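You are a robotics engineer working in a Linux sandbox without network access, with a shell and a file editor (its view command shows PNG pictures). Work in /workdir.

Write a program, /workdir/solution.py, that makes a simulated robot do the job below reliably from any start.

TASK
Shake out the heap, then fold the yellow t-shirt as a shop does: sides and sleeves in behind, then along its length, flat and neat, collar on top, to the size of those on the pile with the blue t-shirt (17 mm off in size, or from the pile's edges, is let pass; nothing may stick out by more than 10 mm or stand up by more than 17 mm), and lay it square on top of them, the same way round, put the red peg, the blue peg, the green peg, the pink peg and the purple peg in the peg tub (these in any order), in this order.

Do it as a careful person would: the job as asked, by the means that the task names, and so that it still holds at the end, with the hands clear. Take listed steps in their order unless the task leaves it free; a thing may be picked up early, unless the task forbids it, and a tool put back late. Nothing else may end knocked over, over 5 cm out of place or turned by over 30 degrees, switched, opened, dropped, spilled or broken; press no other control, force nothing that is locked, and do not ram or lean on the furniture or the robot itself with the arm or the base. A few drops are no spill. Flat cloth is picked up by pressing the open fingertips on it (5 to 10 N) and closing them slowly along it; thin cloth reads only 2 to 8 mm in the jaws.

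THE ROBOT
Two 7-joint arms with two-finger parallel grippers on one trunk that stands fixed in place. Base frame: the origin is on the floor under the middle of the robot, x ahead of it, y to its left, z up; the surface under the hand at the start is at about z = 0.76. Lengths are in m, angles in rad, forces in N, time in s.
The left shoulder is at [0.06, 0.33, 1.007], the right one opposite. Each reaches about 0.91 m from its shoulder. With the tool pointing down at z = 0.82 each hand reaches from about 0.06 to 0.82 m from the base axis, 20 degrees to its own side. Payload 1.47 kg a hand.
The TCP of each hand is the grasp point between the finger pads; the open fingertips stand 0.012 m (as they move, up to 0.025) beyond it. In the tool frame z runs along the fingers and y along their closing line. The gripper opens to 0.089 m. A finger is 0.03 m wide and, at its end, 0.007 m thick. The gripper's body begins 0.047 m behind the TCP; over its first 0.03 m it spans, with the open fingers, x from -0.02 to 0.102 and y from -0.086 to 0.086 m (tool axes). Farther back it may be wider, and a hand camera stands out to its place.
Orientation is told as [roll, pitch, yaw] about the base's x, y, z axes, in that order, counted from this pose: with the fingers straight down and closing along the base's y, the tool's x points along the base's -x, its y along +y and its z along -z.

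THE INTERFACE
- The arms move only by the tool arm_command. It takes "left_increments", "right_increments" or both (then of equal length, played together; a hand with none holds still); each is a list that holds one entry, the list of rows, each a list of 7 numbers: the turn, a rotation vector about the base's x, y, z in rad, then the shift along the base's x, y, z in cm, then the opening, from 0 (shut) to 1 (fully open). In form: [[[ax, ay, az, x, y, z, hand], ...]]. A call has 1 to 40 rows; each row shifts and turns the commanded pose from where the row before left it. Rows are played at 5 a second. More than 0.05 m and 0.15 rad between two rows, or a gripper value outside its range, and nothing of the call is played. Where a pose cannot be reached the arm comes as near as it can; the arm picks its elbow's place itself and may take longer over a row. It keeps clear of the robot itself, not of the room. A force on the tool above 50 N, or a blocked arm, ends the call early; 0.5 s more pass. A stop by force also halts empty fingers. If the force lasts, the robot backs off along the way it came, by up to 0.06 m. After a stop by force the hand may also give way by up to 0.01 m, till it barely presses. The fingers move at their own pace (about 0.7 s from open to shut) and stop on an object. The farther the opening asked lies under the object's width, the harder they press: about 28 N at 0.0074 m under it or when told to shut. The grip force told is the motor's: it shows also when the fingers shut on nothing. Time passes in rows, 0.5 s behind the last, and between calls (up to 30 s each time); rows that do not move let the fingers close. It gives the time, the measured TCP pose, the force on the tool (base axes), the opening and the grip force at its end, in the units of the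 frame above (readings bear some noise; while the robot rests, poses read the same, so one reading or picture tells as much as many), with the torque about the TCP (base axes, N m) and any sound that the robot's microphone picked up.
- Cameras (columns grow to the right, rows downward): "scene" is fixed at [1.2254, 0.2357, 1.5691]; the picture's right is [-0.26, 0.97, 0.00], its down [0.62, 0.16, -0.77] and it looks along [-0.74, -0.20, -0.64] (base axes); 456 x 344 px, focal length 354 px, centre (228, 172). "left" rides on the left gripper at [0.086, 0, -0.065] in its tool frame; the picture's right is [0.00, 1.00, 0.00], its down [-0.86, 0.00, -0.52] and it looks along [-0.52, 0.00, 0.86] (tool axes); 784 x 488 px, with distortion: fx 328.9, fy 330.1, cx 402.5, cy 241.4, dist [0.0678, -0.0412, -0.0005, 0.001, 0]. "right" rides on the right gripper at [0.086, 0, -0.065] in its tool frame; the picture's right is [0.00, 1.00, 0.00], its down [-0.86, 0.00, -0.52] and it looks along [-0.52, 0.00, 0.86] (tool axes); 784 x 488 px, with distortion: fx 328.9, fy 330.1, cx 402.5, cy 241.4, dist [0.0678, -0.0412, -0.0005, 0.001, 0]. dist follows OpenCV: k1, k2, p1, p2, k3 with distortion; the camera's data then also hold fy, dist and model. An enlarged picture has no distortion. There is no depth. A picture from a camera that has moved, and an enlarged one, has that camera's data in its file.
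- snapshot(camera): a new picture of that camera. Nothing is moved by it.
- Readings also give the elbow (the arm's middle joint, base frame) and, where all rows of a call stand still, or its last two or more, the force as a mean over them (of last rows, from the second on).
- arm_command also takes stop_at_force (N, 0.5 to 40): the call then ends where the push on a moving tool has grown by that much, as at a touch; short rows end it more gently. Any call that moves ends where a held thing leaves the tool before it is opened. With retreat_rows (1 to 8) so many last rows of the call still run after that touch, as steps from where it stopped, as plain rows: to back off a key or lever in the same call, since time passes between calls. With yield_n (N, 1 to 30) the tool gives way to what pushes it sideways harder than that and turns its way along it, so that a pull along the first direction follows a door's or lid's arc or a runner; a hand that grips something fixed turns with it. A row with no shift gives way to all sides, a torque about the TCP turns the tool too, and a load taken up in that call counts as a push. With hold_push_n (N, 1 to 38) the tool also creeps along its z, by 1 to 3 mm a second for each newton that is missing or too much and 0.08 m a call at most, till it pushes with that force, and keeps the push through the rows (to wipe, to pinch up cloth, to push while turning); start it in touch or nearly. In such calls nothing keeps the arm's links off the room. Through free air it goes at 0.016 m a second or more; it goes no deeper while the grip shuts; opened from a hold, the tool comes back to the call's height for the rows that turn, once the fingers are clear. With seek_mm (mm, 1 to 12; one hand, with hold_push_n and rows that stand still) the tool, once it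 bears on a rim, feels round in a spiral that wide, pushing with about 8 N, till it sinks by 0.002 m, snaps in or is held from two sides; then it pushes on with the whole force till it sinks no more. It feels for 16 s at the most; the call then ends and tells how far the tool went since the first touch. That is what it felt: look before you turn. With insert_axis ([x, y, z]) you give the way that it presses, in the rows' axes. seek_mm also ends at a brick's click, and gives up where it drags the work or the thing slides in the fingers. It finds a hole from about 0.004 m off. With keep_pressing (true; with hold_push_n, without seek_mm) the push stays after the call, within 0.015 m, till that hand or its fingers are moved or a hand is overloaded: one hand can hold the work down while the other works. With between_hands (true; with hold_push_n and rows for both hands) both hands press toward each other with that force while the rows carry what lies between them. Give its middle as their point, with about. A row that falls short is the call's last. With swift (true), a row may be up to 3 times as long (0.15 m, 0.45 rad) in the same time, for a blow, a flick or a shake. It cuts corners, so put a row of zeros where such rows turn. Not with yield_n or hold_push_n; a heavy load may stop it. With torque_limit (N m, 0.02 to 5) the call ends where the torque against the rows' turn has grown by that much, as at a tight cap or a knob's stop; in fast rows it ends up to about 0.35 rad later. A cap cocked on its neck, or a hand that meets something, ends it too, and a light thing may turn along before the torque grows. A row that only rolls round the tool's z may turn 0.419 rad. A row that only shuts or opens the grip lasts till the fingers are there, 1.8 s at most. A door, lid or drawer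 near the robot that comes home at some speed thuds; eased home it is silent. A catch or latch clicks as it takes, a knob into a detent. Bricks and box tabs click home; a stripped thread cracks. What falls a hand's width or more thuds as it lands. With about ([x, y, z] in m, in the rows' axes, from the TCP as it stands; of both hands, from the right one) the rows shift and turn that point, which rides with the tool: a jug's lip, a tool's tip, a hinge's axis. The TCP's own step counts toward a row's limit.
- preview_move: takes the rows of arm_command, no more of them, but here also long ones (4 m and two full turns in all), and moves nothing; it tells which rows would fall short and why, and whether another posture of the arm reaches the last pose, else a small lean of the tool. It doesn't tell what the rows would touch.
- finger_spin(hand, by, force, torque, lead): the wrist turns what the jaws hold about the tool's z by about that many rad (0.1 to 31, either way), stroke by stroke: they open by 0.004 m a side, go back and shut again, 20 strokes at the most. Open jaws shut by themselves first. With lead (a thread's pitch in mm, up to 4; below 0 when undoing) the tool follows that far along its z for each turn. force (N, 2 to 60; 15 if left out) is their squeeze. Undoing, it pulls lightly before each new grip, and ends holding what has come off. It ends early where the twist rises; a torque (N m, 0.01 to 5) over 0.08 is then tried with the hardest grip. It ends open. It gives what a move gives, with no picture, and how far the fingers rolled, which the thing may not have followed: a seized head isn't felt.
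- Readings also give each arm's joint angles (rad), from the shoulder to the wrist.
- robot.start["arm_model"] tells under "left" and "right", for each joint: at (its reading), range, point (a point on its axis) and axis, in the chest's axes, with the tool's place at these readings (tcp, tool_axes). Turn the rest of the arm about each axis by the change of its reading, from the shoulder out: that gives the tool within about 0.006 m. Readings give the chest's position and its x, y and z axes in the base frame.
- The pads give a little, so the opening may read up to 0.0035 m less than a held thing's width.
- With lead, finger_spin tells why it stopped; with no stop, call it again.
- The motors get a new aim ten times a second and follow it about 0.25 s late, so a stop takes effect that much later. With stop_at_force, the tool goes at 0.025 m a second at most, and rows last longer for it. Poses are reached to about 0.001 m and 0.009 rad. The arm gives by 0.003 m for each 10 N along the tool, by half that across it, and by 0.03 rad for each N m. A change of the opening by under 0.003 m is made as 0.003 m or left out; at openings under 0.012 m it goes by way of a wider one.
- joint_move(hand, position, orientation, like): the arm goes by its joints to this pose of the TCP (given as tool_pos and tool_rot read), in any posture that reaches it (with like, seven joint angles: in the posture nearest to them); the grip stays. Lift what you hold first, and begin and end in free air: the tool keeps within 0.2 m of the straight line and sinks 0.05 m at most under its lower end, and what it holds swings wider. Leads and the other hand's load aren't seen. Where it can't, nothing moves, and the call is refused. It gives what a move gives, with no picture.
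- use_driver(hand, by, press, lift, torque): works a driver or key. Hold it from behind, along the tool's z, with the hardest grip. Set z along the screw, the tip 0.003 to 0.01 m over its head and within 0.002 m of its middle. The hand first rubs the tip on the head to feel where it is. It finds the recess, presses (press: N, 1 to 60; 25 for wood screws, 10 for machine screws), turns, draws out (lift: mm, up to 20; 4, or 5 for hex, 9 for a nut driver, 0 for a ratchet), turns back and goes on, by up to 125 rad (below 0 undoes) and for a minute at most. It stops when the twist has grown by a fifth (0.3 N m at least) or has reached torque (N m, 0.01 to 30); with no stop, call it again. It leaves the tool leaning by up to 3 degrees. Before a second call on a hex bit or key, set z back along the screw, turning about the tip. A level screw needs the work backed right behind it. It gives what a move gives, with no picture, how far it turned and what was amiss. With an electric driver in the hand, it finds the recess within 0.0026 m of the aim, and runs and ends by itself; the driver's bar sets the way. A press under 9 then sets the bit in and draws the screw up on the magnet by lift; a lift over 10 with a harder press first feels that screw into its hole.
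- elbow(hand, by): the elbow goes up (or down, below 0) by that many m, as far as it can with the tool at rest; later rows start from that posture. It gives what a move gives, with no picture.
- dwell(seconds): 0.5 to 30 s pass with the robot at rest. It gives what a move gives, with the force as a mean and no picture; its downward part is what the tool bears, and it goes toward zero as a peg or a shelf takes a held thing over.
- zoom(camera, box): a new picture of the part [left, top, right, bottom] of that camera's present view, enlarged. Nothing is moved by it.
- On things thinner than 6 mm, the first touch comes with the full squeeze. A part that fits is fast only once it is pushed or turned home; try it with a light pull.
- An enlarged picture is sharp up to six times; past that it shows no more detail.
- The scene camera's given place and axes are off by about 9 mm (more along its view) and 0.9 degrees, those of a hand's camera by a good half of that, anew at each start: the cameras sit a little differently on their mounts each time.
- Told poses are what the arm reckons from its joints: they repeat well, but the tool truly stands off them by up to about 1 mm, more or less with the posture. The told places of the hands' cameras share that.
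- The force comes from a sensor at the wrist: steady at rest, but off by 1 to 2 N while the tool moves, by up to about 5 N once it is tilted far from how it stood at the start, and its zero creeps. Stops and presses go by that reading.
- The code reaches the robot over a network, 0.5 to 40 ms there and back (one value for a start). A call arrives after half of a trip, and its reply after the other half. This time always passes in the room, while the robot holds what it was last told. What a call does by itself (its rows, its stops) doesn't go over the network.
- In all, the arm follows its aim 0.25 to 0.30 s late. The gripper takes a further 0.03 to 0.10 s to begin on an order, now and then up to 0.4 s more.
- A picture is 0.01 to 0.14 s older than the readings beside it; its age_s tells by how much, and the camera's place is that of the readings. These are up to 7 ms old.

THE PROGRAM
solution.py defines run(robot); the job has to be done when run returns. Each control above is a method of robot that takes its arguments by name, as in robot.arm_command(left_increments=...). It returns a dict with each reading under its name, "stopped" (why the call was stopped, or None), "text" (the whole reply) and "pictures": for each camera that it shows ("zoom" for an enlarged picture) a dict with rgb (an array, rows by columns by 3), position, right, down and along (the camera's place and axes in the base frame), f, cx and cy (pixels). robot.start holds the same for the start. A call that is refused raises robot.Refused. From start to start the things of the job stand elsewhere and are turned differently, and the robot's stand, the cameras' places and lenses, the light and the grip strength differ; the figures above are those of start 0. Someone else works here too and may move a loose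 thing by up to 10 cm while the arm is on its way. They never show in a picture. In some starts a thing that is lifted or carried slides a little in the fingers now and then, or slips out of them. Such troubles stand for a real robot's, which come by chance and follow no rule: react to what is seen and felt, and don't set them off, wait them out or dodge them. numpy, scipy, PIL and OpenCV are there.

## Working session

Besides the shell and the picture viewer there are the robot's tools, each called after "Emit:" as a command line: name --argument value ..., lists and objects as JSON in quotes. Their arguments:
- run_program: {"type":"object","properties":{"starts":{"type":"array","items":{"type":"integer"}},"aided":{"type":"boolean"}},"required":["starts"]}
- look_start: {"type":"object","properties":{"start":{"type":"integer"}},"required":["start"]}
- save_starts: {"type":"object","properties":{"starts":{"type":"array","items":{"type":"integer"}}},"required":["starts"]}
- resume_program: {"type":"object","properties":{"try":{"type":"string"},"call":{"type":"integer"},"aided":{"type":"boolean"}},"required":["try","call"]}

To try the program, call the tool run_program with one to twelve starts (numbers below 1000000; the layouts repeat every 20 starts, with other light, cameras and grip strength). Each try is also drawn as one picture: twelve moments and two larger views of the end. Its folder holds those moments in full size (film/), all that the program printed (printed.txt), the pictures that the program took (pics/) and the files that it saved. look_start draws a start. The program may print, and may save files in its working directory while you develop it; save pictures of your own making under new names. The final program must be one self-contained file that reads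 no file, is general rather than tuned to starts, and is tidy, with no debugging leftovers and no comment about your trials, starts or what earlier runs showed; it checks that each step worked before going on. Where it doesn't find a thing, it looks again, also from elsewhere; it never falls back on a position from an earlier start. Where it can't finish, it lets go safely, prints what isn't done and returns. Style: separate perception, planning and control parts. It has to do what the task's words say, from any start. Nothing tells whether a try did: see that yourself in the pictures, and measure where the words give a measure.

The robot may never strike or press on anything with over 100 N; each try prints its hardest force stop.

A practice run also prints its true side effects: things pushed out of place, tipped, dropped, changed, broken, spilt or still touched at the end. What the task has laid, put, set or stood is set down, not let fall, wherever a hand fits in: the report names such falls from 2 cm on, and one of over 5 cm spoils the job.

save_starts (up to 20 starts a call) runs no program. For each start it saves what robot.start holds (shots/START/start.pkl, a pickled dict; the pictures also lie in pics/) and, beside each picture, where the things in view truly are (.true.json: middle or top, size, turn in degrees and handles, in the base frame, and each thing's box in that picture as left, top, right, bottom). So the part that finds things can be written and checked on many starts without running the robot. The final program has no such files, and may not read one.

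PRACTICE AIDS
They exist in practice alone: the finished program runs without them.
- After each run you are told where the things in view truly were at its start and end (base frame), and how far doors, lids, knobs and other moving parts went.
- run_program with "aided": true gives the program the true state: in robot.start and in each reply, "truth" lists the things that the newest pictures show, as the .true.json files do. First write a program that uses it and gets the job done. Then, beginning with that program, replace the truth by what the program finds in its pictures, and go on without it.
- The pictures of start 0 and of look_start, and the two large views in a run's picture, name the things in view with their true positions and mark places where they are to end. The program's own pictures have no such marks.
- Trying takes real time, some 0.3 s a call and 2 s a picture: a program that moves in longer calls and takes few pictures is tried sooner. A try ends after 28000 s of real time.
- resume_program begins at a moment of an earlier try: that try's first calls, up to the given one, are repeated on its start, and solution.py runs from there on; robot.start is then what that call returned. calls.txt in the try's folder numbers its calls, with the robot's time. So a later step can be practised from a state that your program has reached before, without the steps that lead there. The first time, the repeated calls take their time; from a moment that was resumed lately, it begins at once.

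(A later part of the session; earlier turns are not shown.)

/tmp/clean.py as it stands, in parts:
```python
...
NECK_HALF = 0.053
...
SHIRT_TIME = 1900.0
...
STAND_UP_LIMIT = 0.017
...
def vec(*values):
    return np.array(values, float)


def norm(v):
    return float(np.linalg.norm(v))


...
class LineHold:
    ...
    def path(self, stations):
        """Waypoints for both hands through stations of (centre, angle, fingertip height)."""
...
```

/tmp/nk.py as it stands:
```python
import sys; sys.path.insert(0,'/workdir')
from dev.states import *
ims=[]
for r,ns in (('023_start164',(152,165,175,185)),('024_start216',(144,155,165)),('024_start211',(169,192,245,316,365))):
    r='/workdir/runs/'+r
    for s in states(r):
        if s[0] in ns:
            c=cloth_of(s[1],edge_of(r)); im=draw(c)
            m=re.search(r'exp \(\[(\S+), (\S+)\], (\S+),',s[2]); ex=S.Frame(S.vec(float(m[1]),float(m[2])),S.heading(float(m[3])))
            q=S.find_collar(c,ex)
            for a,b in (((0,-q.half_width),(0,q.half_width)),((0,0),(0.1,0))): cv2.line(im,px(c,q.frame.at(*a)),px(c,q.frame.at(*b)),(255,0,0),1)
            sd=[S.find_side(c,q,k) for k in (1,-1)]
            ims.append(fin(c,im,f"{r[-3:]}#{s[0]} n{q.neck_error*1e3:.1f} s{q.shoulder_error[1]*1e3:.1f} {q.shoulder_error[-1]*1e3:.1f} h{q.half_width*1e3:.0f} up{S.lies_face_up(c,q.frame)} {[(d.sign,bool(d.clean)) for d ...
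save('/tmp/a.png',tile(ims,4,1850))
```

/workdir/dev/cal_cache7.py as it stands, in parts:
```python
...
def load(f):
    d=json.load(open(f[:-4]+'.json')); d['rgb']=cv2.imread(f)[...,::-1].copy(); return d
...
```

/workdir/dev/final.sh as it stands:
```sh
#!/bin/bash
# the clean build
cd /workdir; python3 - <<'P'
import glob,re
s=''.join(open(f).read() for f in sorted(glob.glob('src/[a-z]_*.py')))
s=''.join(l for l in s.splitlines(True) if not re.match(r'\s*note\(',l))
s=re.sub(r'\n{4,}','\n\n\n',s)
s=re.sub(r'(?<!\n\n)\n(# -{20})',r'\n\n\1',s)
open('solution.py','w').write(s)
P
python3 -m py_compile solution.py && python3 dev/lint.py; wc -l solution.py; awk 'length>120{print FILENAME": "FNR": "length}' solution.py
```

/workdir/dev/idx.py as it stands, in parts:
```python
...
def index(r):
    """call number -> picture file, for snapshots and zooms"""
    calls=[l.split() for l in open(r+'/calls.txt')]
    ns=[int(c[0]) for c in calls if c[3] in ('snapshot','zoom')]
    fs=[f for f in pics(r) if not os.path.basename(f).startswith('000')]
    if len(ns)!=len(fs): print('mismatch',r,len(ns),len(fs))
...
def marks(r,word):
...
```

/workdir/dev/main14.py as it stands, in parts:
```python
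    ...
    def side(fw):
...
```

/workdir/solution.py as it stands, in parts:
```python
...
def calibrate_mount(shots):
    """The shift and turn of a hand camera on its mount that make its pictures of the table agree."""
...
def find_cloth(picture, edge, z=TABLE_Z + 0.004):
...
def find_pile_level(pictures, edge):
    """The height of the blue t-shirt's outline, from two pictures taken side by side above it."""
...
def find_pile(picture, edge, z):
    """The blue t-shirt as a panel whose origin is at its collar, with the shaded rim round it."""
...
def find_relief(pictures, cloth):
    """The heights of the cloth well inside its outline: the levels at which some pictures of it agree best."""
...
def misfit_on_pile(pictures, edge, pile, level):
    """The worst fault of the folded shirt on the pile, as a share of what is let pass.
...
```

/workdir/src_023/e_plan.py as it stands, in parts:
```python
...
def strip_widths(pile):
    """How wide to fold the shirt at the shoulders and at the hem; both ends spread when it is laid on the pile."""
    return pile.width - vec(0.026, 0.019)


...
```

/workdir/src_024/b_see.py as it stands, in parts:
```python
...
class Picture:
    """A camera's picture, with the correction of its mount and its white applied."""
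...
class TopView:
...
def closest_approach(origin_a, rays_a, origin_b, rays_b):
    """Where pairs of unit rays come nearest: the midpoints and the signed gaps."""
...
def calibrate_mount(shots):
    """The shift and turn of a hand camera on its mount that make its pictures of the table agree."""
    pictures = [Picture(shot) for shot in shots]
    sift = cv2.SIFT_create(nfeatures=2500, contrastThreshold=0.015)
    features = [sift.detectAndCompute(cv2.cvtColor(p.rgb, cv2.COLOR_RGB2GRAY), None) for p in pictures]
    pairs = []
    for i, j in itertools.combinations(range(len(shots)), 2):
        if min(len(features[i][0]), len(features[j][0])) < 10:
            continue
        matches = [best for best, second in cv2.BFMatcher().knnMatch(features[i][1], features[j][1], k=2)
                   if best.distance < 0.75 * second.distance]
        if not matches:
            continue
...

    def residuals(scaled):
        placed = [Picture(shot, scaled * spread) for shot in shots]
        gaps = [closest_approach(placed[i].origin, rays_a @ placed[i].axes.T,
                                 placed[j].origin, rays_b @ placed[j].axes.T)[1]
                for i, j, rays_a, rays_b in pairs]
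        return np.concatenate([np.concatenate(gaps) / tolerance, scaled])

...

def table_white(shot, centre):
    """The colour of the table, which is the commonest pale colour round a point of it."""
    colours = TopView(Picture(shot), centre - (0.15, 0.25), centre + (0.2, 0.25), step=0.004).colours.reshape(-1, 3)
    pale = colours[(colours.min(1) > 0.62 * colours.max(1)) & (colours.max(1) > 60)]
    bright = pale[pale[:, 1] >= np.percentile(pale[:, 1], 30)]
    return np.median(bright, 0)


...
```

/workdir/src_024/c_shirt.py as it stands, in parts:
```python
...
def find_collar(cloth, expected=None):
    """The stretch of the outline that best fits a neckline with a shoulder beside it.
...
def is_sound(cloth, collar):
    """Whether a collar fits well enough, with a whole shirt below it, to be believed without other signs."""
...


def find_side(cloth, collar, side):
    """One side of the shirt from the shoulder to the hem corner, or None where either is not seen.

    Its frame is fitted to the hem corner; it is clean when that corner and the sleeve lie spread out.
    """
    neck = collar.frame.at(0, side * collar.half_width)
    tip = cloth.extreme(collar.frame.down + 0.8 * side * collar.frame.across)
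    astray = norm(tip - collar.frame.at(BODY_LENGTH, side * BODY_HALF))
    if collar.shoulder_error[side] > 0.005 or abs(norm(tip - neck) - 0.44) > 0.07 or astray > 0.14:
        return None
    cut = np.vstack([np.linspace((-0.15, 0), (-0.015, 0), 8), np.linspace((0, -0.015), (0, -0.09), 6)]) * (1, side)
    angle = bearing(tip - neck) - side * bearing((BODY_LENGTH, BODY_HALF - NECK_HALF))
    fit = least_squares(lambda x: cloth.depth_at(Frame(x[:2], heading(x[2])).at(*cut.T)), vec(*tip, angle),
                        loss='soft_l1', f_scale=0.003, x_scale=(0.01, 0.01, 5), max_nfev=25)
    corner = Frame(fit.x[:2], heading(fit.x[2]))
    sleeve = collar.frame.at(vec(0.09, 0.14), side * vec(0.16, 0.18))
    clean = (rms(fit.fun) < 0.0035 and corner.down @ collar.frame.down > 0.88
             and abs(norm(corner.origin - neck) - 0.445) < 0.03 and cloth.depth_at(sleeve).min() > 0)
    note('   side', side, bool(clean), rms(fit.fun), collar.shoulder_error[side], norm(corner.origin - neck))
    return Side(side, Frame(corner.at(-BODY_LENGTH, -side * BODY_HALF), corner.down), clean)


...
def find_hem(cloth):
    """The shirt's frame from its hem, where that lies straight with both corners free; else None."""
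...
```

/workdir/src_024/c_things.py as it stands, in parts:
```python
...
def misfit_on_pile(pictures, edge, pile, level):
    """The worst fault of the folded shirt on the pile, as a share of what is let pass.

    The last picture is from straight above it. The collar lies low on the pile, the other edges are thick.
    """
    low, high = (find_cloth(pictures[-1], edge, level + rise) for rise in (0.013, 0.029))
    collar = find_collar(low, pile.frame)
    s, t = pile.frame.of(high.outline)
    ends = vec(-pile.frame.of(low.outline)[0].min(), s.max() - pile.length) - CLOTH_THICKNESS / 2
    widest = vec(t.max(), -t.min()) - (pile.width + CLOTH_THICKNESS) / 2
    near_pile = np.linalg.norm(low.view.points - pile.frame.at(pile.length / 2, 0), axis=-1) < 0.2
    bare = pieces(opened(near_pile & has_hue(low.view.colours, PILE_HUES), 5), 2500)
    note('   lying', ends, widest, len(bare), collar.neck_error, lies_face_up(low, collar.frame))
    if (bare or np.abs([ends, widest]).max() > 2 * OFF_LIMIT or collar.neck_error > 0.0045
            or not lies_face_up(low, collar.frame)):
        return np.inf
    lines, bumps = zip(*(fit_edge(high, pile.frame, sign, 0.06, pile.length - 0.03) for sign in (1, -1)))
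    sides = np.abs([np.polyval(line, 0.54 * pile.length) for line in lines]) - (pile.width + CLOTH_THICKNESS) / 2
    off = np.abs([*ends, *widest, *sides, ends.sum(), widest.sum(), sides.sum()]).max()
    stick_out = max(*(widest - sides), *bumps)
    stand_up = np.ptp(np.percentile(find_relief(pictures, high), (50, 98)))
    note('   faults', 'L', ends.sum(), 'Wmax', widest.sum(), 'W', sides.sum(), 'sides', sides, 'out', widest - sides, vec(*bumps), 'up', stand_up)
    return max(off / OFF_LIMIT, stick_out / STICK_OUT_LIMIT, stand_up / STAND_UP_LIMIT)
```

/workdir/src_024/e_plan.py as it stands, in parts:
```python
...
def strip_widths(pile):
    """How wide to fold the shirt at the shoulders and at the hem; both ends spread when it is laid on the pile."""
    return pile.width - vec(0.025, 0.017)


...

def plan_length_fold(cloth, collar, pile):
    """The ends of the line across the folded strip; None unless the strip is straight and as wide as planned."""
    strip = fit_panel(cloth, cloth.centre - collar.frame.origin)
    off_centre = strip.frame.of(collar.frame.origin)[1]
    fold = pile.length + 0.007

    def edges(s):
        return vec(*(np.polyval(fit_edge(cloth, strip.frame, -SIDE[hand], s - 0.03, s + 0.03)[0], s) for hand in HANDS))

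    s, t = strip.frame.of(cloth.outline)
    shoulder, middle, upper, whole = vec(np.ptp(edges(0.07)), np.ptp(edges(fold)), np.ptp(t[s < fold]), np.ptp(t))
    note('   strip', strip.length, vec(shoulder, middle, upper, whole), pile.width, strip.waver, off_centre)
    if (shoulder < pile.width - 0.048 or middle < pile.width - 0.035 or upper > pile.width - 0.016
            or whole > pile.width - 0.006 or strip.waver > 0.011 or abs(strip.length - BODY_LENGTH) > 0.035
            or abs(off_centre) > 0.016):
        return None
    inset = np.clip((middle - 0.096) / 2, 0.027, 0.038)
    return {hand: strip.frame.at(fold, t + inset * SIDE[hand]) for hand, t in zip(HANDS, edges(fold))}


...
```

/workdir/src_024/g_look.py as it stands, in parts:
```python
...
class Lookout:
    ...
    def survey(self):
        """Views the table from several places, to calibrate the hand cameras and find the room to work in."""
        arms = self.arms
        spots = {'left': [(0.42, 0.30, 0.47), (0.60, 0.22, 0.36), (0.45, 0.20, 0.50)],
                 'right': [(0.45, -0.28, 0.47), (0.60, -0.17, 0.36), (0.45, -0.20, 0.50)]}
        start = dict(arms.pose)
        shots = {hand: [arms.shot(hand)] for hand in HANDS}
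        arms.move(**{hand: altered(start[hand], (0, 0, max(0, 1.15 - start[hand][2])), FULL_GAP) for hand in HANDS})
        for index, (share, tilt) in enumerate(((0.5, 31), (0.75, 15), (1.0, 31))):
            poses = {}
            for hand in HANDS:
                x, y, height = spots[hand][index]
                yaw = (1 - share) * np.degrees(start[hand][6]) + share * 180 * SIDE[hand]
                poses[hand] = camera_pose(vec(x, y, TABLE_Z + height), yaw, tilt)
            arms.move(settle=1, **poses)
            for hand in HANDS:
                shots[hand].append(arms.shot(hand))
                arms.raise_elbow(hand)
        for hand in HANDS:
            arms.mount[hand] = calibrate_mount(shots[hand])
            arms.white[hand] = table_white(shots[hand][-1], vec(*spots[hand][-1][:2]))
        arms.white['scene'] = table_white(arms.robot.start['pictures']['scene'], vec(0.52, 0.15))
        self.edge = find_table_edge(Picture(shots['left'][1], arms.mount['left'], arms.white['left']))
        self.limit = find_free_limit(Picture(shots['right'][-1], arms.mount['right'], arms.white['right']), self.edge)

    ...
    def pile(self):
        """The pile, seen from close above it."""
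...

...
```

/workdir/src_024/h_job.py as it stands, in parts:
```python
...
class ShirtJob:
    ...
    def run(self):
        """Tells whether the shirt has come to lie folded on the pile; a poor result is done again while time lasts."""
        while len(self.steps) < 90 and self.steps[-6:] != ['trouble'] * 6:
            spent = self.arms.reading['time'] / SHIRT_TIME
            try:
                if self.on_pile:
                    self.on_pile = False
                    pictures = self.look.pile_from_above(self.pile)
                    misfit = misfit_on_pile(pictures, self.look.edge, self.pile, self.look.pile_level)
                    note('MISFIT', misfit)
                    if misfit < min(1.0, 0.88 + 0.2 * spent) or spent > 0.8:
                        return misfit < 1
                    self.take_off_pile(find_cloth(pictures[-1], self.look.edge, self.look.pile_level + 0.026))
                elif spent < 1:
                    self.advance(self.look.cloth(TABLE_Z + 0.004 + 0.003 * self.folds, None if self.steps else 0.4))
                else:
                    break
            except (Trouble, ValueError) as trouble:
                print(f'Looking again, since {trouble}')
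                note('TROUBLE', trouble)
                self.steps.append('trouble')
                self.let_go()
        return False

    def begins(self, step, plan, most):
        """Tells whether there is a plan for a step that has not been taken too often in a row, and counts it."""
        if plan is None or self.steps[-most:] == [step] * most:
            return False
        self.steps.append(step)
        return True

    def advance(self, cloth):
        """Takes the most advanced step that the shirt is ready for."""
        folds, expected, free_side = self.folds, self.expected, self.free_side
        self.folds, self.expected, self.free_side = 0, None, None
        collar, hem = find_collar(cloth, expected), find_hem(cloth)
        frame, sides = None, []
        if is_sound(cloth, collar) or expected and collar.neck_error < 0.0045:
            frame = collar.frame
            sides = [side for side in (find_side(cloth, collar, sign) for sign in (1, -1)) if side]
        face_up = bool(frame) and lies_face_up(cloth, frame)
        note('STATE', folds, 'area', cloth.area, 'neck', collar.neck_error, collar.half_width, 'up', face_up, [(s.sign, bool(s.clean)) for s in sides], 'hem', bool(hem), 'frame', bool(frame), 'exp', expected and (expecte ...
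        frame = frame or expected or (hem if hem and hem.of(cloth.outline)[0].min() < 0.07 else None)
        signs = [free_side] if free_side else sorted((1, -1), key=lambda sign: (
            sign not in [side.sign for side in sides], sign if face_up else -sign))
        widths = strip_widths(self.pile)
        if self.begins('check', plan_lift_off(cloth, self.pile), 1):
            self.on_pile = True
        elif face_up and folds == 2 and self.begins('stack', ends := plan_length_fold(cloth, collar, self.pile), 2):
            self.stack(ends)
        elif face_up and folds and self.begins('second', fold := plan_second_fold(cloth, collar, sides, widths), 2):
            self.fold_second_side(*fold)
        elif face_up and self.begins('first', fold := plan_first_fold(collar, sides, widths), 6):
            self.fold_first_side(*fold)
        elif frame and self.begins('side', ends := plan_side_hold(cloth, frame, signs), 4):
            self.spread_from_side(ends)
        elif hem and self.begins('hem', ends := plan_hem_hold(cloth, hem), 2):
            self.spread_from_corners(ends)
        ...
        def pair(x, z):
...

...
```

View /tmp/a.png

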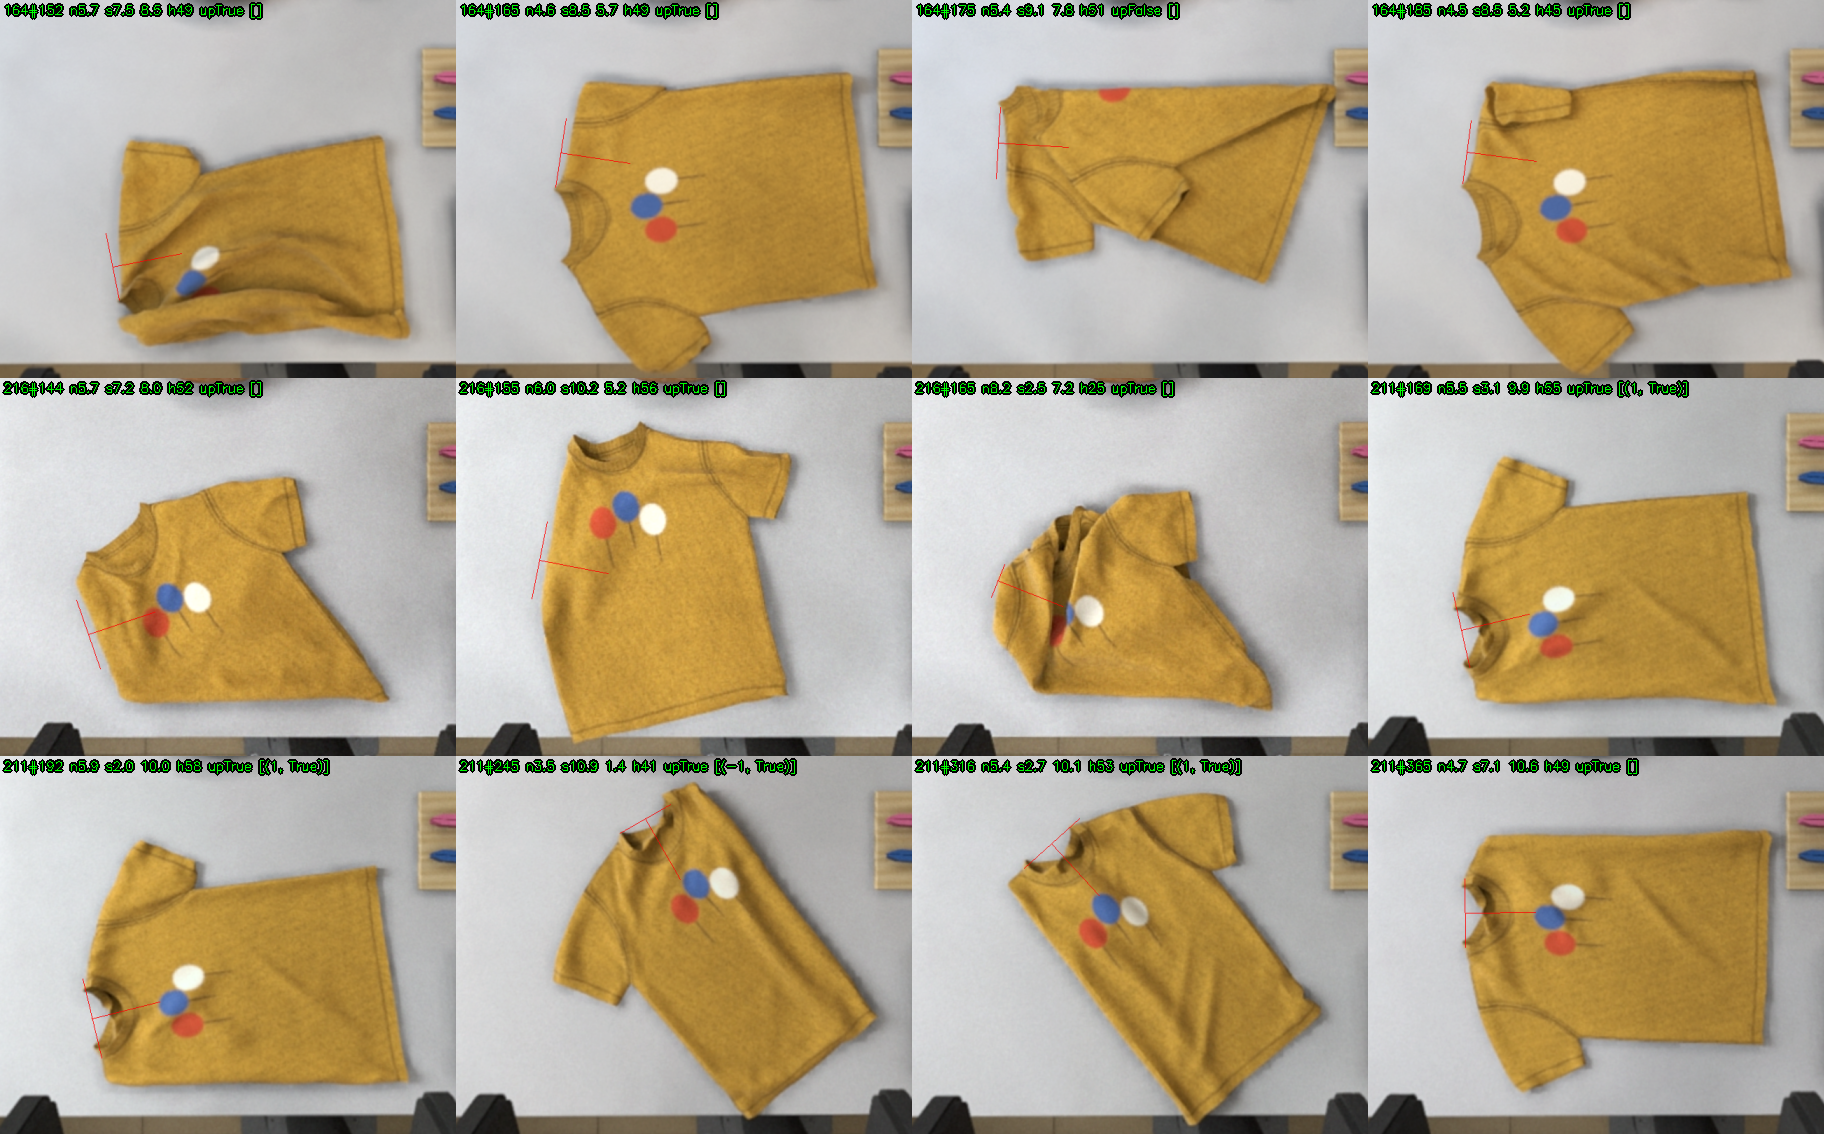

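```bash
cd /workdir && python3 - <<'P'
import glob,re
nums=lambda l:[float(x) for x in re.findall(r'-?\d+\.\d*(?:e-?\d+)?',l)]
rej=[]
for r in sorted(glob.glob('runs/02[34]_*')):
    L=[l for l in open(r+'/notes.txt') if '   . ' not in l]
    for i,l in enumerate(L):
        if ' strip ' in l:
            v=nums(l.split(' strip ')[1]); nxt=[m for m in L[i+1:] if ' TAKE ' in m or ' HANG ' in m][:1]
            if len(v)<8: continue
            w=v[5]; txt='%s sh %d mid %d up %d whole %d waver %.1f off %d len %d'%(r[-3:],*[(x-w)*1000 for x in v[1:5]],v[6]*1000,v[7]*1000,v[0]*1000)
            if nxt and 'stack' in nxt[0]:
                f=[m for m in L[i+1:] if ' faults ' in m][:1]
                if f:
                    q=nums(f[0].split('faults')[1]); print(txt,'-> Wmax %d W %d out %d'%(q[1]*1000,q[2]*1000,max(q[5:7])*1000))
            else: rej.append(txt)
print('REJECTED'); print('\n'.join(rej))
P
```

```text
159 sh -27 mid -25 up -22 whole -19 waver 3.3 off 8 len 444 -> Wmax -6 W -11 out 3
160 sh -28 mid -18 up -18 whole -8 waver 5.8 off 1 len 441 -> Wmax 3 W -6 out 7
161 sh -31 mid -24 up -24 whole -12 waver 3.0 off -3 len 441 -> Wmax 7 W -3 out 6
162 sh -38 mid -29 up -23 whole -21 waver 7.2 off -3 len 443 -> Wmax -6 W -20 out 9
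162 sh -33 mid -20 up -20 whole -14 waver 4.4 off -7 len 442 -> Wmax 8 W -2 out 6
163 sh -25 mid -25 up -17 whole -13 waver 6.0 off 3 len 440 -> Wmax 7 W -6 out 9
164 sh -30 mid -25 up -24 whole -14 waver 2.5 off 0 len 441 -> Wmax 20 W 0 out 10
164 sh -36 mid -24 up -19 whole -16 waver 5.5 off 3 len 439 -> Wmax -2 W -13 out 5
165 sh -36 mid -36 up -29 whole -22 waver 4.9 off 0 len 444 -> Wmax -11 W -21 out 5
165 sh -33 mid -28 up -26 whole -21 waver 2.7 off -4 len 432 -> Wmax 8 W -7 out 8
166 sh -30 mid -22 up -22 whole -11 waver 3.9 off 2 len 441 -> Wmax 7 W -1 out 4
167 sh -35 mid -28 up -27 whole -13 waver 2.2 off 7 len 433 -> Wmax 4 W -5 out 6
168 sh -30 mid -31 up -23 whole -8 waver 5.6 off 3 len 445 -> Wmax -2 W -15 out 8
169 sh -24 mid -26 up -21 whole -10 waver 4.0 off -4 len 450 -> Wmax 9 W -6 out 8
174 sh -36 mid -29 up -29 whole -22 waver 2.4 off -3 len 438 -> Wmax -7 W -16 out 5
210 sh -27 mid -24 up -20 whole -14 waver 3.5 off -6 len 442 -> Wmax 12 W -2 out 8
211 sh -33 mid -30 up -29 whole -12 waver 2.7 off -1 len 435 -> Wmax 5 W -11 out 10
212 sh -32 mid -25 up -25 whole -17 waver 3.0 off -1 len 443 -> Wmax 0 W -12 out 6
213 sh -29 mid -23 up -23 whole -10 waver 2.7 off 3 len 442 -> Wmax 0 W -10 out 6
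214 sh -37 mid -33 up -29 whole -12 waver 4.7 off 8 len 439 -> Wmax -6 W -22 out 8
214 sh -33 mid -34 up -25 whole -19 waver 5.7 off 2 len 444 -> Wmax 7 W -5 out 6
215 sh -21 mid -22 up -18 whole -12 waver 3.6 off -8 len 435 -> Wmax 14 W -1 out 8
215 sh -33 mid -22 up -21 whole -12 waver 2.5 off -3 len 433 -> Wmax 13 W -6 out 10
216 sh -28 mid -25 up -22 whole -11 waver 3.9 off -4 len 437 -> Wmax 7 W -8 out 10
216 sh -29 mid -23 up -23 whole -21 waver 3.1 off -6 len 438 -> Wmax 6 W -6 out 6
217 sh -32 mid -29 up -23 whole -15 waver 7.0 off 0 len 448 -> Wmax -3 W -14 out 7
218 sh -31 mid -27 up -27 whole -11 waver 3.1 off -7 len 443 -> Wmax 17 W -2 out 10
218 sh -26 mid -24 up -19 whole -11 waver 4.0 off -1 len 446 -> Wmax 22 W 3 out 10
218 sh -31 mid -28 up -27 whole -18 waver 2.3 off 0 len 441 -> Wmax -7 W -17 out 8
218 sh -37 mid -26 up -26 whole -15 waver 2.8 off -5 len 446 -> Wmax 9 W -6 out 8
219 sh -37 mid -29 up -20 whole -9 waver 10.3 off -2 len 446 -> Wmax 1 W -12 out 8
220 sh -24 mid -18 up -17 whole -10 waver 3.4 off -11 len 438 -> Wmax 26 W 6 out 13
220 sh -29 mid -19 up -18 whole -14 waver 4.5 off -10 len 436 -> Wmax 7 W -2 out 8
221 sh -31 mid -21 up -21 whole -6 waver 4.7 off 0 len 442 -> Wmax 0 W -11 out 7
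REJECTED
161 sh -23 mid -25 up -19 whole 0 waver 13.3 off 0 len 447
165 sh -38 mid -35 up -20 whole -20 waver 13.2 off 11 len 445
165 sh -40 mid -40 up -23 whole -19 waver 12.3 off 3 len 444
166 sh -29 mid -24 up -23 whole -4 waver 3.0 off -5 len 436
210 sh -25 mid -18 up -18 whole 0 waver 2.8 off -1 len 437
213 sh -26 mid -19 up -19 whole -5 waver 3.1 off -2 len 438
213 sh -30 mid -15 up -15 whole -8 waver 5.0 off -7 len 446
214 sh -18 mid -16 up -13 whole -7 waver 6.5 off 10 len 430
214 sh -32 mid -36 up -25 whole -6 waver 9.5 off 2 len 436
215 sh -17 mid -18 up -12 whole -11 waver 3.9 off -8 len 434
215 sh -21 mid -23 up -15 whole -8 waver 4.3 off 2 len 433
215 sh -26 mid -20 up -10 whole -10 waver 7.6 off 1 len 435
215 sh -32 mid -28 up -16 whole 3 waver 8.8 off 13 len 430
215 sh -25 mid -28 up -16 whole 1 waver 15.4 off 0 len 431
221 sh -25 mid -25 up -22 whole -4 waver 5.9 off -5 len 440
```

```bash
cd /workdir && python3 - <<'P'
import sys; sys.path.insert(0,'/workdir')
from dev.ed import *
help(sub) if False else print(open('dev/ed.py').read())
P
cat dev/mock.py | head -80; cat dev/t_policy.py | head -40; cat dev/main.py
```

```text
def sub(path, old, new, count=1):
    path='/workdir/src/'+path if '/' not in path else path
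    s=open(path).read(); assert old in s, (path, old); open(path,'w').write(s.replace(old,new,count))
def cut(path, start, end, new):
    path='/workdir/src/'+path if '/' not in path else path
    s=open(path).read(); i=s.index(start); j=s.index(end,i) if end else len(s); open(path,'w').write(s[:i]+new+s[j:])

import sys,pickle,copy,os; sys.path.insert(0,'/workdir'); sys.path.insert(0,'/workdir/dev')
import numpy as np, cv2
from scipy.spatial.transform import Rotation as Rot
from util import load, project
from kin import K,R0
class Refused(Exception): pass
def segdist(a,b,c,d):
    t=np.linspace(0,1,12)[:,None]; P=a+(b-a)*t; Q=c+(d-c)*t
    return np.linalg.norm(P[:,None]-Q[None],axis=2).min()
def capsules(h,q):
    t,R,P,A=K[h].fk(q); z=R[:,2]; x=R[:,0]; y=R[:,1]
    top=t-0.247*z
    return [('upper',P[1],P[3],0.06),('fore1',P[3],P[5]+0.22*A[4]*np.sign((P[3]-P[5])@A[4]),0.055),('fore',P[5]+0.22*A[4]*np.sign((P[3]-P[5])@A[4]),P[5],0.05),('wrist',P[5],top,0.045),('body',top,t-0.09*z,0.04),('palm',t-0.08*z+0.03*y,t-0.08*z-0.03*y,0.035),('cam',t-0.15*z+0.03*x,t-0.075*z+0.085*x,0.022),('box',t-0.085*z-0.04*x+0.008*y,t-0.085*z-0.04*x-0.008*y,0.021),('fing',t-0.05*z,t+0.01*z,0.018)]
class Mock:
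    Refused=Refused
    def __init__(s,start=0,tex='runs/003_start0/pics/029_left.png',err=np.zeros(6),verbose=False):
        s.start=pickle.load(open(f'/workdir/shots/{start}/start.pkl','rb')); s.d={k:v for k,v in s.start.items() if k not in('pictures','arm_model')}
        s.tex=load('/workdir/'+tex); s.err=err; s.v=verbose; s.n=0
        s.p={h:np.array(s.d[h+'_tool_pos']) for h in K}; s.R={h:Rot.from_euler('xyz',s.d[h+'_tool_rot']).as_matrix()@R0 for h in K}
        s.q={h:np.array(s.d[h+'_joint angles']) for h in K}; s.g={h:1.0 for h in K}; s.t=0; s.rays=None
    def out(s):
        s.n+=1
        for h in K:
            s.d[h+'_tool_pos']=list(s.p[h]); s.d[h+'_tool_rot']=list(Rot.from_matrix(s.R[h]@R0).as_euler('xyz')); s.d[h+'_joint angles']=list(s.q[h])
            s.d[h+'_finger_gap']=max(0.003,s.g[h]*0.089)
        s.d.update(time=s.t,stopped=None,text='',pictures={}); return dict(s.d)
    def arm_command(s,swift=False,**k):
        rows={h:k[h+'_increments'][0] for h in K if h+'_increments' in k}; n=len(next(iter(rows.values()))); assert all(len(r)==n for r in rows.values()) and n<=40
        worst={}; near=(1,)
        for i in range(n):
            for h,r in rows.items():
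                r=np.array(r[i]); m=3 if swift else 1
                assert np.linalg.norm(r[:3])<=0.15*m and np.linalg.norm(r[3:6])<=5*m and 0<=r[6]<=1,(h,i,r)
                s.p[h]=s.p[h]+r[3:6]/100; s.R[h]=Rot.from_rotvec(r[:3]).as_matrix()@s.R[h]; s.g[h]=r[6]
                q=s.q[h].copy(); q[2]*=0.9
                s.q[h],e=K[h].ik(s.p[h],s.R[h],q,25)
                if e>0.004: worst[h]=f'{i} {e:.3f} {s.p[h].round(2)} {s.q[h].round(1)}'
            near=min(near,min((segdist(a[1],a[2],b[1],b[2])-a[3]-b[3],a[0],b[0],i) for a in capsules('left',s.q['left']) for b in capsules('right',s.q['right'])))
        s.t+=n*0.2+0.5
        if worst: print(f'#{s.n+1} IK',worst)
        if near[0]<float(os.environ.get("N",0.02)): print(f'#{s.n+1} NEAR {near[0]:.3f}',*near[1:])
        if s.v: print(f'#{s.n+1} {s.t:.1f}',*[f'{h[0]} {s.p[h].round(3)} {s.q[h].round(1)}' for h in rows])
        return s.out()
    def elbow(s,hand,by):
        for _ in range(20):
            q=s.q[hand].copy(); q[2]*=0.7; s.q[hand],e=K[hand].ik(s.p[hand],s.R[hand],q)
        s.t+=1; return s.out()
    def joint_move(s,hand,position,orientation,like):
        s.p[hand]=np.array(position); s.R[hand]=Rot.from_euler('xyz',orientation).as_matrix()@R0; s.q[hand],e=K[hand].ik(s.p[hand],s.R[hand],like); s.t+=3
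        if s.v: print('jm',s.q[hand].round(2),e)
        return s.out()
    def dwell(s,seconds): s.t+=seconds; return s.out()
    def snapshot(s,camera):
        o=s.out(); pic=dict(s.start['pictures'][camera])
        if camera!='scene':
            R=s.R[camera]; A=R@np.array([[0,1,0],[-0.857,0,-0.515],[-0.515,0,0.857]]).T; A=Rot.from_matrix(A).as_matrix(); c=s.p[camera]+R@[0.086,0,-0.065]
            pic.update(position=c,right=A[:,0],down=A[:,1],along=A[:,2])
            H,W=pic['rgb'].shape[:2]; uv=np.dstack(np.meshgrid(np.arange(W)+.5,np.arange(H)+.5)).reshape(-1,1,2)
            n=cv2.undistortPoints(uv,np.array([[pic['f'],0,pic['cx']],[0,pic['fy'],pic['cy']],[0,0,1]]),np.array(pic['dist'])).reshape(H,W,2)
            c2=c+A@s.err[:3]; A2=A@Rot.from_rotvec(s.err[3:]).as_matrix()
            d=np.dstack([n,np.ones((H,W))])@A2.T; P=c2+d*((0.76-c2[2])/np.minimum(d[...,2],-1e-3))[...,None]
            m=project(s.tex,P).astype(np.float32)-0.5; im=cv2.remap(s.tex['rgb'],m[...,0],m[...,1],cv2.INTER_LINEAR)
            if camera=='right' and s.g['left']==0 and s.p['left'][2]>1.3:
                im[:]=(180,165,160); t=s.p['left']; a=A[:,0]*0.07
                cv2.fillPoly(im,[project(pic,np.array([t-[0,0,0.3]+a,t-[0,0,0.48],t-[0,0,0.3]-a])).astype(np.int32)],(200,140,50))
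            pic['rgb']=im
        o['pictures']={camera:pic}; return o
if __name__=='__main__':
    import solution
    os.chdir('/tmp'); open('notes.txt','w')
    m=Mock(int(sys.argv[1]),*sys.argv[2:3],err=np.array([0.003,-0.004,0.002,0.006,-0.005,0.004]),verbose='V' in os.environ); solution.run(m)
    print(*[l for l in open('notes.txt') if '   . ' not in l],sep='')
import sys; sys.path.insert(0,'/workdir')
from dev.states import *
from multiprocessing import Pool
class A:
    def pinch(s,p,**k): s.j.pts={'left':p['left'].pose[:2]}
class Job(S.ShirtJob):
    def __init__(s):
        s.pile=S.Panel(S.Frame((0.56,-0.22),(-1,0)),0.228,0.189,0); s.look=type('L',(),{'limit':-0.03}); s.steps=['x']; s.folds=0; s.pts=[]; s.expected=None; s.free_side=None; s.arms=A(); s.arms.j=s
    def stack(s,e): s.pts=e
    def fold_second_side(s,e,o): s.pts=e
    def fold_first_side(s,e,o): s.pts=e
    def spread_from_side(s,e): s.pts=e
    def spread_from_corners(s,e): s.pts=e
    def stand_by(s): pass
    def shake_out(s): pass
log=[]; S.note=lambda *a: log.append(a)
def hands(r,a,b):
    L=[l for l in open(r+'/notes.txt') if '. arm' in l and a<int(l.split()[0][1:])<b]
    return [np.array([[int(x) for x in m.split()] for m in re.findall(r'[lr] \[([^\]]*)\] g',l)])/1000 for l in L],[[float(g) for g in re.findall(r'g(\d+\.\d)',l)] for l in L]
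def prior(j,r,a,b):
    if kind(a) not in ('side','first','second') or any('TROUBLE' in l for l in a[3]): return
    P,G=hands(r,a[0],b[0]); i=max(i for i,g in enumerate(G) if max(g)<12); p=P[i][:,:2]; ang=S.bearing(p[0]-p[1]); n=S.heading(ang-90)
    way=n*np.sign((p[0]-P[i-1][0,:2])@n)
    j.expected=S.Frame(p[0]+0.048*S.heading(ang)-0.075*way,-S.heading(ang)); j.free_side=None if kind(a)=='second' else -int(np.sign(j.expected.across@way))
def judge(r,a,s,k):
    c=cloth_of(s[1],edge_of(r)); j=Job(); j.folds=int(s[2].split()[1]); log.clear(); prior(j,r,a,s); e=j.expected
    try: j.advance(c)
    except S.Trouble as t: j.steps.append('ERR')
    im=draw(c)
    if e: cv2.drawMarker(im,px(c,e.origin),(0,255,0),0,20,3)
    for h,p in dict(j.pts).items(): cv2.circle(im,px(c,p),10,(255,0,0) if h=='left' else (0,0,255),4)
    return j.steps[-1],c.area,fin(c,im,f"{r[-3:]}#{s[0]} {kind(a)[:2]}>{j.steps[-1]}",k,(-0.12,0.5)),kind(a),list(log),(r[-3:],s[0])
def do(r):
    out=[]; ss=states(r)
    for a,s in zip(ss,ss[1:]):
        try: out.append(judge(r,a,s,0.32))
        except S.Trouble: continue
    return out
if __name__=='__main__':
    with Pool(2) as p: out=sum(p.map(do,runs(sys.argv[1])),[])

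_run = run
def run(robot):
    _run(Spy(robot))
```

```bash
cd /workdir && python3 - <<'P'
import sys; sys.path.insert(0,'/workdir')
from dev.ed import *
cut('b_see.py',"    def residuals(scaled):\n        placed","def table_white",'''    def residuals(scaled, tolerance):
        placed = [Picture(shot, scaled * spread) for shot in shots]
        gaps = np.concatenate([closest_approach(placed[i].origin, rays_a @ placed[i].axes.T,
                                                placed[j].origin, rays_b @ placed[j].axes.T)[1]
                               for i, j, rays_a, rays_b in pairs]) / tolerance
        return np.concatenate([np.sign(gaps) * np.sqrt(np.log1p(gaps ** 2)), scaled])

    spread = vec(0.0035, 0.0035, 0.006, 0.006, 0.006, 0.006)
    scaled = np.zeros(6)
    if sum(len(pair[2]) for pair in pairs) >= 25:
        for tolerance in (0.004, 0.002, 0.001):
            scaled = least_squares(residuals, scaled, args=(tolerance,), max_nfev=20).x
    return scaled * spread


''')
sub('b_see.py','''that make its pictures of the table agree."""''','''that make its pictures of the table agree.

    Matches that disagree widely count for little, and the mount is held to what is likely for it.
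    """''')
cut('g_look.py',"        spots = {'left'","        start = dict",'''        spots = {'left': [(0.42, 0.30, 0.47), (0.60, 0.22, 0.36), (0.45, 0.20, 0.50), (0.44, 0.18, 0.34),
                          (0.44, 0.30, 0.34)],
                 'right': [(0.45, -0.28, 0.47), (0.60, -0.17, 0.36), (0.45, -0.20, 0.50), (0.42, -0.16, 0.33),
                           (0.42, -0.28, 0.33)]}
''')
sub('g_look.py',"((0.5, 31), (0.75, 15), (1.0, 31))):","((0.5, 31), (0.75, 15), (1.0, 31), (1.0, 31), (1.0, 31))):")
sub('g_look.py',"table_white(shots[hand][-1], vec(*spots[hand][-1][:2]))","table_white(shots[hand][3], vec(*spots[hand][2][:2]))")
sub('g_look.py',"Picture(shots['right'][-1]","Picture(shots['right'][3]")
sub('c_shirt.py','''def find_side(''','''def find_believable_collar(cloth, expected):
    """The collar, looked for first where it is expected, and whether it is to be believed.

    In the expected place a good shoulder makes up for a neckband that is rolled in.
    """
    near = expected and find_collar(cloth, expected)
    if near and near.neck_error < 0.003:
        return near, True
    free = find_collar(cloth)
    if not near or is_sound(cloth, free):
        return free, is_sound(cloth, free)
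    rolled = min(near.shoulder_error.values()) < 0.0035 and abs(near.half_width - NECK_HALF) < 0.015
    return near, near.neck_error < (0.0065 if rolled else 0.0045)


def find_side(''')
sub('h_job.py','''        collar, hem = find_collar(cloth, expected), find_hem(cloth)
        frame, sides = None, []
        if is_sound(cloth, collar) or expected and collar.neck_error < 0.0045:
''','''        (collar, believed), hem = find_believable_collar(cloth, expected), find_hem(cloth)
        frame, sides = None, []
        if believed:
''')
sub('h_job.py','''        signs = [free_side] if free_side else sorted((1, -1), key=lambda sign: (
            sign not in [side.sign for side in sides], sign if face_up else -sign))
        widths = strip_widths(self.pile)
''','''        signs = sorted((1, -1), key=lambda sign: (sign not in [side.sign for side in sides], sign if face_up else -sign))
        if free_side and norm(frame.origin - expected.origin) < 0.07:
            signs = [free_side]
        if self.is_stuck():
            signs, hem = [], None
        widths = strip_widths(self.pile)
''')
sub('h_job.py',"ends := plan_length_fold(cloth, collar, self.pile), 2):","ends := plan_length_fold(cloth, collar, self.pile, 0.005 * self.spent()), 2):")
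sub('h_job.py',"        elif face_up and folds == 2 and self.begins('stack', ends := ","        elif face_up and folds == 2 and self.begins(\n                'stack', ends := ")
sub('h_job.py',"            spent = self.arms.reading['time'] / SHIRT_TIME\n","")
sub('h_job.py',"if misfit < min(1.0, 0.88 + 0.2 * spent) or spent > 0.8:","if misfit < np.interp(self.spent(), (0.2, 0.55, 0.8), (0.92, 1.0, 1.25)) or self.spent() > 0.85:")
sub('h_job.py',"elif spent < 1:","elif self.spent() < 1:")
sub('h_job.py','''    def begins(self''','''    def spent(self):
        """The share of the shirt's time that is gone."""
        return self.arms.reading['time'] / SHIRT_TIME

    def is_stuck(self):
        """Whether many steps have passed since the shirt last hung from one point, which frees a twist in it."""
        return len(self.steps) >= 14 and not {'tip', 'end', 'sleeve', 'lift off'} & set(self.steps[-14:])

    def begins(self''')
sub('e_plan.py',"vec(0.025, 0.017)","vec(0.026, 0.019)")
sub('e_plan.py',"def plan_length_fold(cloth, collar, pile):","def plan_length_fold(cloth, collar, pile, slack):")
sub('e_plan.py',"middle < pile.width - 0.035 or upper > pile.width - 0.016\n            or whole > pile.width - 0.006 or","middle < pile.width - 0.037 or upper > pile.width - 0.016 + slack\n            or whole > pile.width - 0.006 + slack or")
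sub('c_things.py',"collar.neck_error > 0.0045\n","collar.neck_error > 0.007\n")
sub('c_things.py',"stand_up / STAND_UP_LIMIT)","stand_up / STAND_UP_LIMIT, collar.neck_error / 0.005)")
P
bash dev/final.sh; grep -n "def raise_elbow" -A14 src/f_move.py; grep -n "def straighten" -A12 src/f_move.py
```

```text
unused local anchor in pinches
1734 solution.py
solution.py: 1331: 121
84:    def raise_elbow(self, hand, always=False):
85-        """Brings an elbow that has drifted sideways back up, where the joints have most room."""
86-        if always or abs(self.reading[f'{hand}_joint angles'][2]) > 0.3:
87-            try:
88-                self._read(self.robot.elbow(hand=hand, by=0.2))
89-            except self.robot.Refused:
90-                pass
91-
92-    def take_posture(self, hand, pose, elbow, wrist):
93-        """Goes to a pose by the joints, with the elbow up and both it and the wrist bent about as given."""
94-        angles = Rotation.from_matrix(tool_axes(pose) @ TOOL_DOWN).as_euler('xyz')
95-        roll = SIDE[hand] * (pose[6] - np.radians(free_yaw(hand, pose)))
96-        posture = [-SIDE[hand] * np.radians(azimuth(hand, pose)), -0.3, 0.0, elbow, 0.0, wrist, roll]
97-        try:
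98-            reply = self.robot.joint_move(hand=hand, position=pose[:3].tolist(), orientation=angles.tolist(),
109:    def straighten(self, hand):
110-        """Brings an arm that is high over the table back to its plain posture."""
111-        self.raise_elbow(hand)
112-        joints = self.reading[f'{hand}_joint angles']
113-        if abs(joints[2]) > 1.0 or abs(joints[4]) > 1.3:
114-            self.take_posture(hand, self.pose[hand].copy(), 2.3, 1.0)
115-
116-    def shot(self, camera):
117-        return self.robot.snapshot(camera=camera)['pictures'][camera]
118-
119-    def picture(self, camera):
120-        return Picture(self.shot(camera), self.mount[camera], self.white[camera])
121-
```

```bash
cd /workdir && python3 - <<'P'
import sys; sys.path.insert(0,'/workdir')
from dev.ed import *
sub('h_job.py',"        signs = sorted((1, -1), key=lambda sign: (sign not in [side.sign for side in sides], sign if face_up else -sign))\n","        seen = [side.sign for side in sides]\n        signs = sorted((1, -1), key=lambda sign: (sign not in seen, sign if face_up else -sign))\n")
P
bash dev/final.sh; grep -n "def pinches" -A14 src/d_plan.py; sed -n '/def advance/,/# -- shaking/p' solution.py
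cat > /tmp/t215.py <<'P'
import sys,glob,os,time; sys.path.insert(0,'/workdir')
import numpy as np, solution as S
from dev.cal_cache import load
from dev.idx import *
np.set_printoptions(precision=4,suppress=True)
for r in ('/workdir/runs/024_start215','/workdir/runs/024_start219','/workdir/runs/024_start221'):
    fs=[f for f in sorted(glob.glob(r+'/pics/*_right.png')) if not os.path.basename(f).startswith('000')]
    sh=[load(f) for f in fs[:9]]; t=time.time()
    m=S.calibrate_mount(sh[:4]+sh[5:7]); w=S.table_white(sh[3],S.vec(.45,-.2)); print(r,m,time.time()-t)
    lv=S.find_pile_level([S.Picture(s,m,w) for s in sh[5:7]],0.3); pile=S.find_pile(S.Picture(sh[8],m,w),0.3,lv); ix=index(r)
    for n,l in marks(r,'MISFIT'):
        ps=[S.Picture(load(ix[k]),m,w) for k in [k for k in ix if k<=n][-3:]]
        hi=S.find_cloth(ps[-1],0.3,lv+0.029)
        print('  ',l.strip(),lv,S.misfit_on_pile(ps,0.3,pile,lv),np.percentile(S.find_relief(ps,hi),(50,98)))
P
python3 /tmp/t215.py
sed -e "s/q=S.find_collar(c,ex)/q,ok=S.find_believable_collar(c,ex); print(r[-3:],s[0],ok,round(q.neck_error,4),round(S.norm(q.frame.origin-ex.origin),3))/" /tmp/nk.py > /tmp/nk2.py; python3 /tmp/nk2.py
```

```text
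unused local anchor in pinches
1735 solution.py
118:    def pinches(self, gap, anchor):
119-        return {hand: plan_pinch(hand, self.ends[hand], self.angle + self.twist[hand], gap, anchor=anchor)
120-                for hand in HANDS}
121-
122-    def poses(self, centre, angle, z):
123-        """The hands with their fingertips on the line, each leaning as little as its reach allows.
124-
125-        They lean about the line where that helps enough, since any other lean wrinkles the cloth.
126-        """
127-        poses = {}
128-        for hand in HANDS:
129-            tip = vec(*self.tip(hand, centre, angle), z)
130-            outward = azimuth(hand, tip)
131-            toward = np.clip(nearest_angle(angle + 90, outward, 180), outward - 33, outward + 33)
132-            for tilt in LEANS:
--
164:    def pinches(self, gap, anchor):
165-        poses = {hand: touching(self.ends[hand], TABLE_Z, self.angle + self.twist[hand], gap, self.splay,
166-                                self.inward(hand, self.angle)) for hand in HANDS}
167-        note('   close', self.splay, [round(stretch(hand, altered(pose, (0, 0, 0.02))), 3) for hand, pose in poses.items()])
168-        if max(stretch(hand, altered(pose, (0, 0, 0.02))) for hand, pose in poses.items()) > 0.645:
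169-            raise Trouble('the hands cannot reach the cloth side by side')
170-        return {hand: Pinch(pose, np.zeros(3)) for hand, pose in poses.items()}
171-
172-    def poses(self, centre, angle, z):
173-        for pitch in LEANS:
174-            poses = {}
175-            for hand in HANDS:
176-                yaw = np.radians(angle + self.twist[hand])
177-                turn = (Rotation.from_rotvec(np.radians(-pitch) * vec(*heading(angle), 0))
178-                        * Rotation.from_rotvec(np.radians(self.splay) * vec(*heading(self.inward(hand, angle) - 90), 0))
    def advance(self, cloth):
        """Takes the most advanced step that the shirt is ready for."""
        folds, expected, free_side = self.folds, self.expected, self.free_side
        self.folds, self.expected, self.free_side = 0, None, None
        (collar, believed), hem = find_believable_collar(cloth, expected), find_hem(cloth)
        frame, sides = None, []
        if believed:
            frame = collar.frame
            sides = [side for side in (find_side(cloth, collar, sign) for sign in (1, -1)) if side]
        face_up = bool(frame) and lies_face_up(cloth, frame)
        frame = frame or expected or (hem if hem and hem.of(cloth.outline)[0].min() < 0.07 else None)
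        seen = [side.sign for side in sides]
        signs = sorted((1, -1), key=lambda sign: (sign not in seen, sign if face_up else -sign))
        if free_side and norm(frame.origin - expected.origin) < 0.07:
            signs = [free_side]
        if self.is_stuck():
            signs, hem = [], None
        widths = strip_widths(self.pile)
        if self.begins('check', plan_lift_off(cloth, self.pile), 1):
            self.on_pile = True
        elif face_up and folds == 2 and self.begins(
                'stack', ends := plan_length_fold(cloth, collar, self.pile, 0.005 * self.spent()), 2):
            self.stack(ends)
        elif face_up and folds and self.begins('second', fold := plan_second_fold(cloth, collar, sides, widths), 2):
            self.fold_second_side(*fold)
        elif face_up and self.begins('first', fold := plan_first_fold(collar, sides, widths), 6):
            self.fold_first_side(*fold)
        elif frame and self.begins('side', ends := plan_side_hold(cloth, frame, signs), 4):
            self.spread_from_side(ends)
        elif hem and self.begins('hem', ends := plan_hem_hold(cloth, hem), 2):
            self.spread_from_corners(ends)
        elif not frame and self.begins('corner', ends := plan_corner_hold(cloth), 2):
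            self.spread_from_corners(ends)
        elif frame and self.begins('sleeve', spot := plan_sleeve_pick(cloth, frame), 3):
            self.pick_and_shake(cloth, spot)
        elif self.steps and self.begins('end', spot := plan_end_pick(cloth, collar), 1):
            self.pick_and_shake(cloth, spot)
        else:
            self.steps.append('tip')
            self.pick_and_shake(cloth, plan_tip_pick(cloth, self.steps.count('tip') - 1))

    # -- shaking out
/workdir/runs/024_start215 [-0.004   0.0034  0.013   0.0112  0.0052  0.0047] 1.6641294956207275
   MISFIT 2.1176 0.7894578184788135 0.9311690189022156 [0.8185 0.8285]
   MISFIT 2.5882 0.7894578184788135 1.050899598997386 [0.8165 0.8245]
/workdir/runs/024_start219 [ 0.0039 -0.0025  0.0132  0.0004 -0.0081 -0.0078] 1.6466660499572754
   MISFIT 0.8303 0.7984274702184642 0.7757427690074217 [0.8314 0.8374]
/workdir/runs/024_start221 [-0.0015 -0.0048  0.007   0.0047 -0.0064  0.0091] 1.312791347503662
   MISFIT 0.6994 0.7953838954187684 0.7135604047765606 [0.8244 0.8304]
164 152 False 0.0057 0.02
164 165 True 0.0011 0.117
164 175 False 0.0054 0.015
164 185 True 0.0011 0.113
216 144 True 0.0016 0.15
216 155 True 0.0015 0.144
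216 165 True 0.0042 0.219
211 169 True 0.0055 0.008
211 192 True 0.0059 0.012
211 245 True 0.0035 0.019
211 316 True 0.0054 0.016
211 365 False 0.0047 0.019
```

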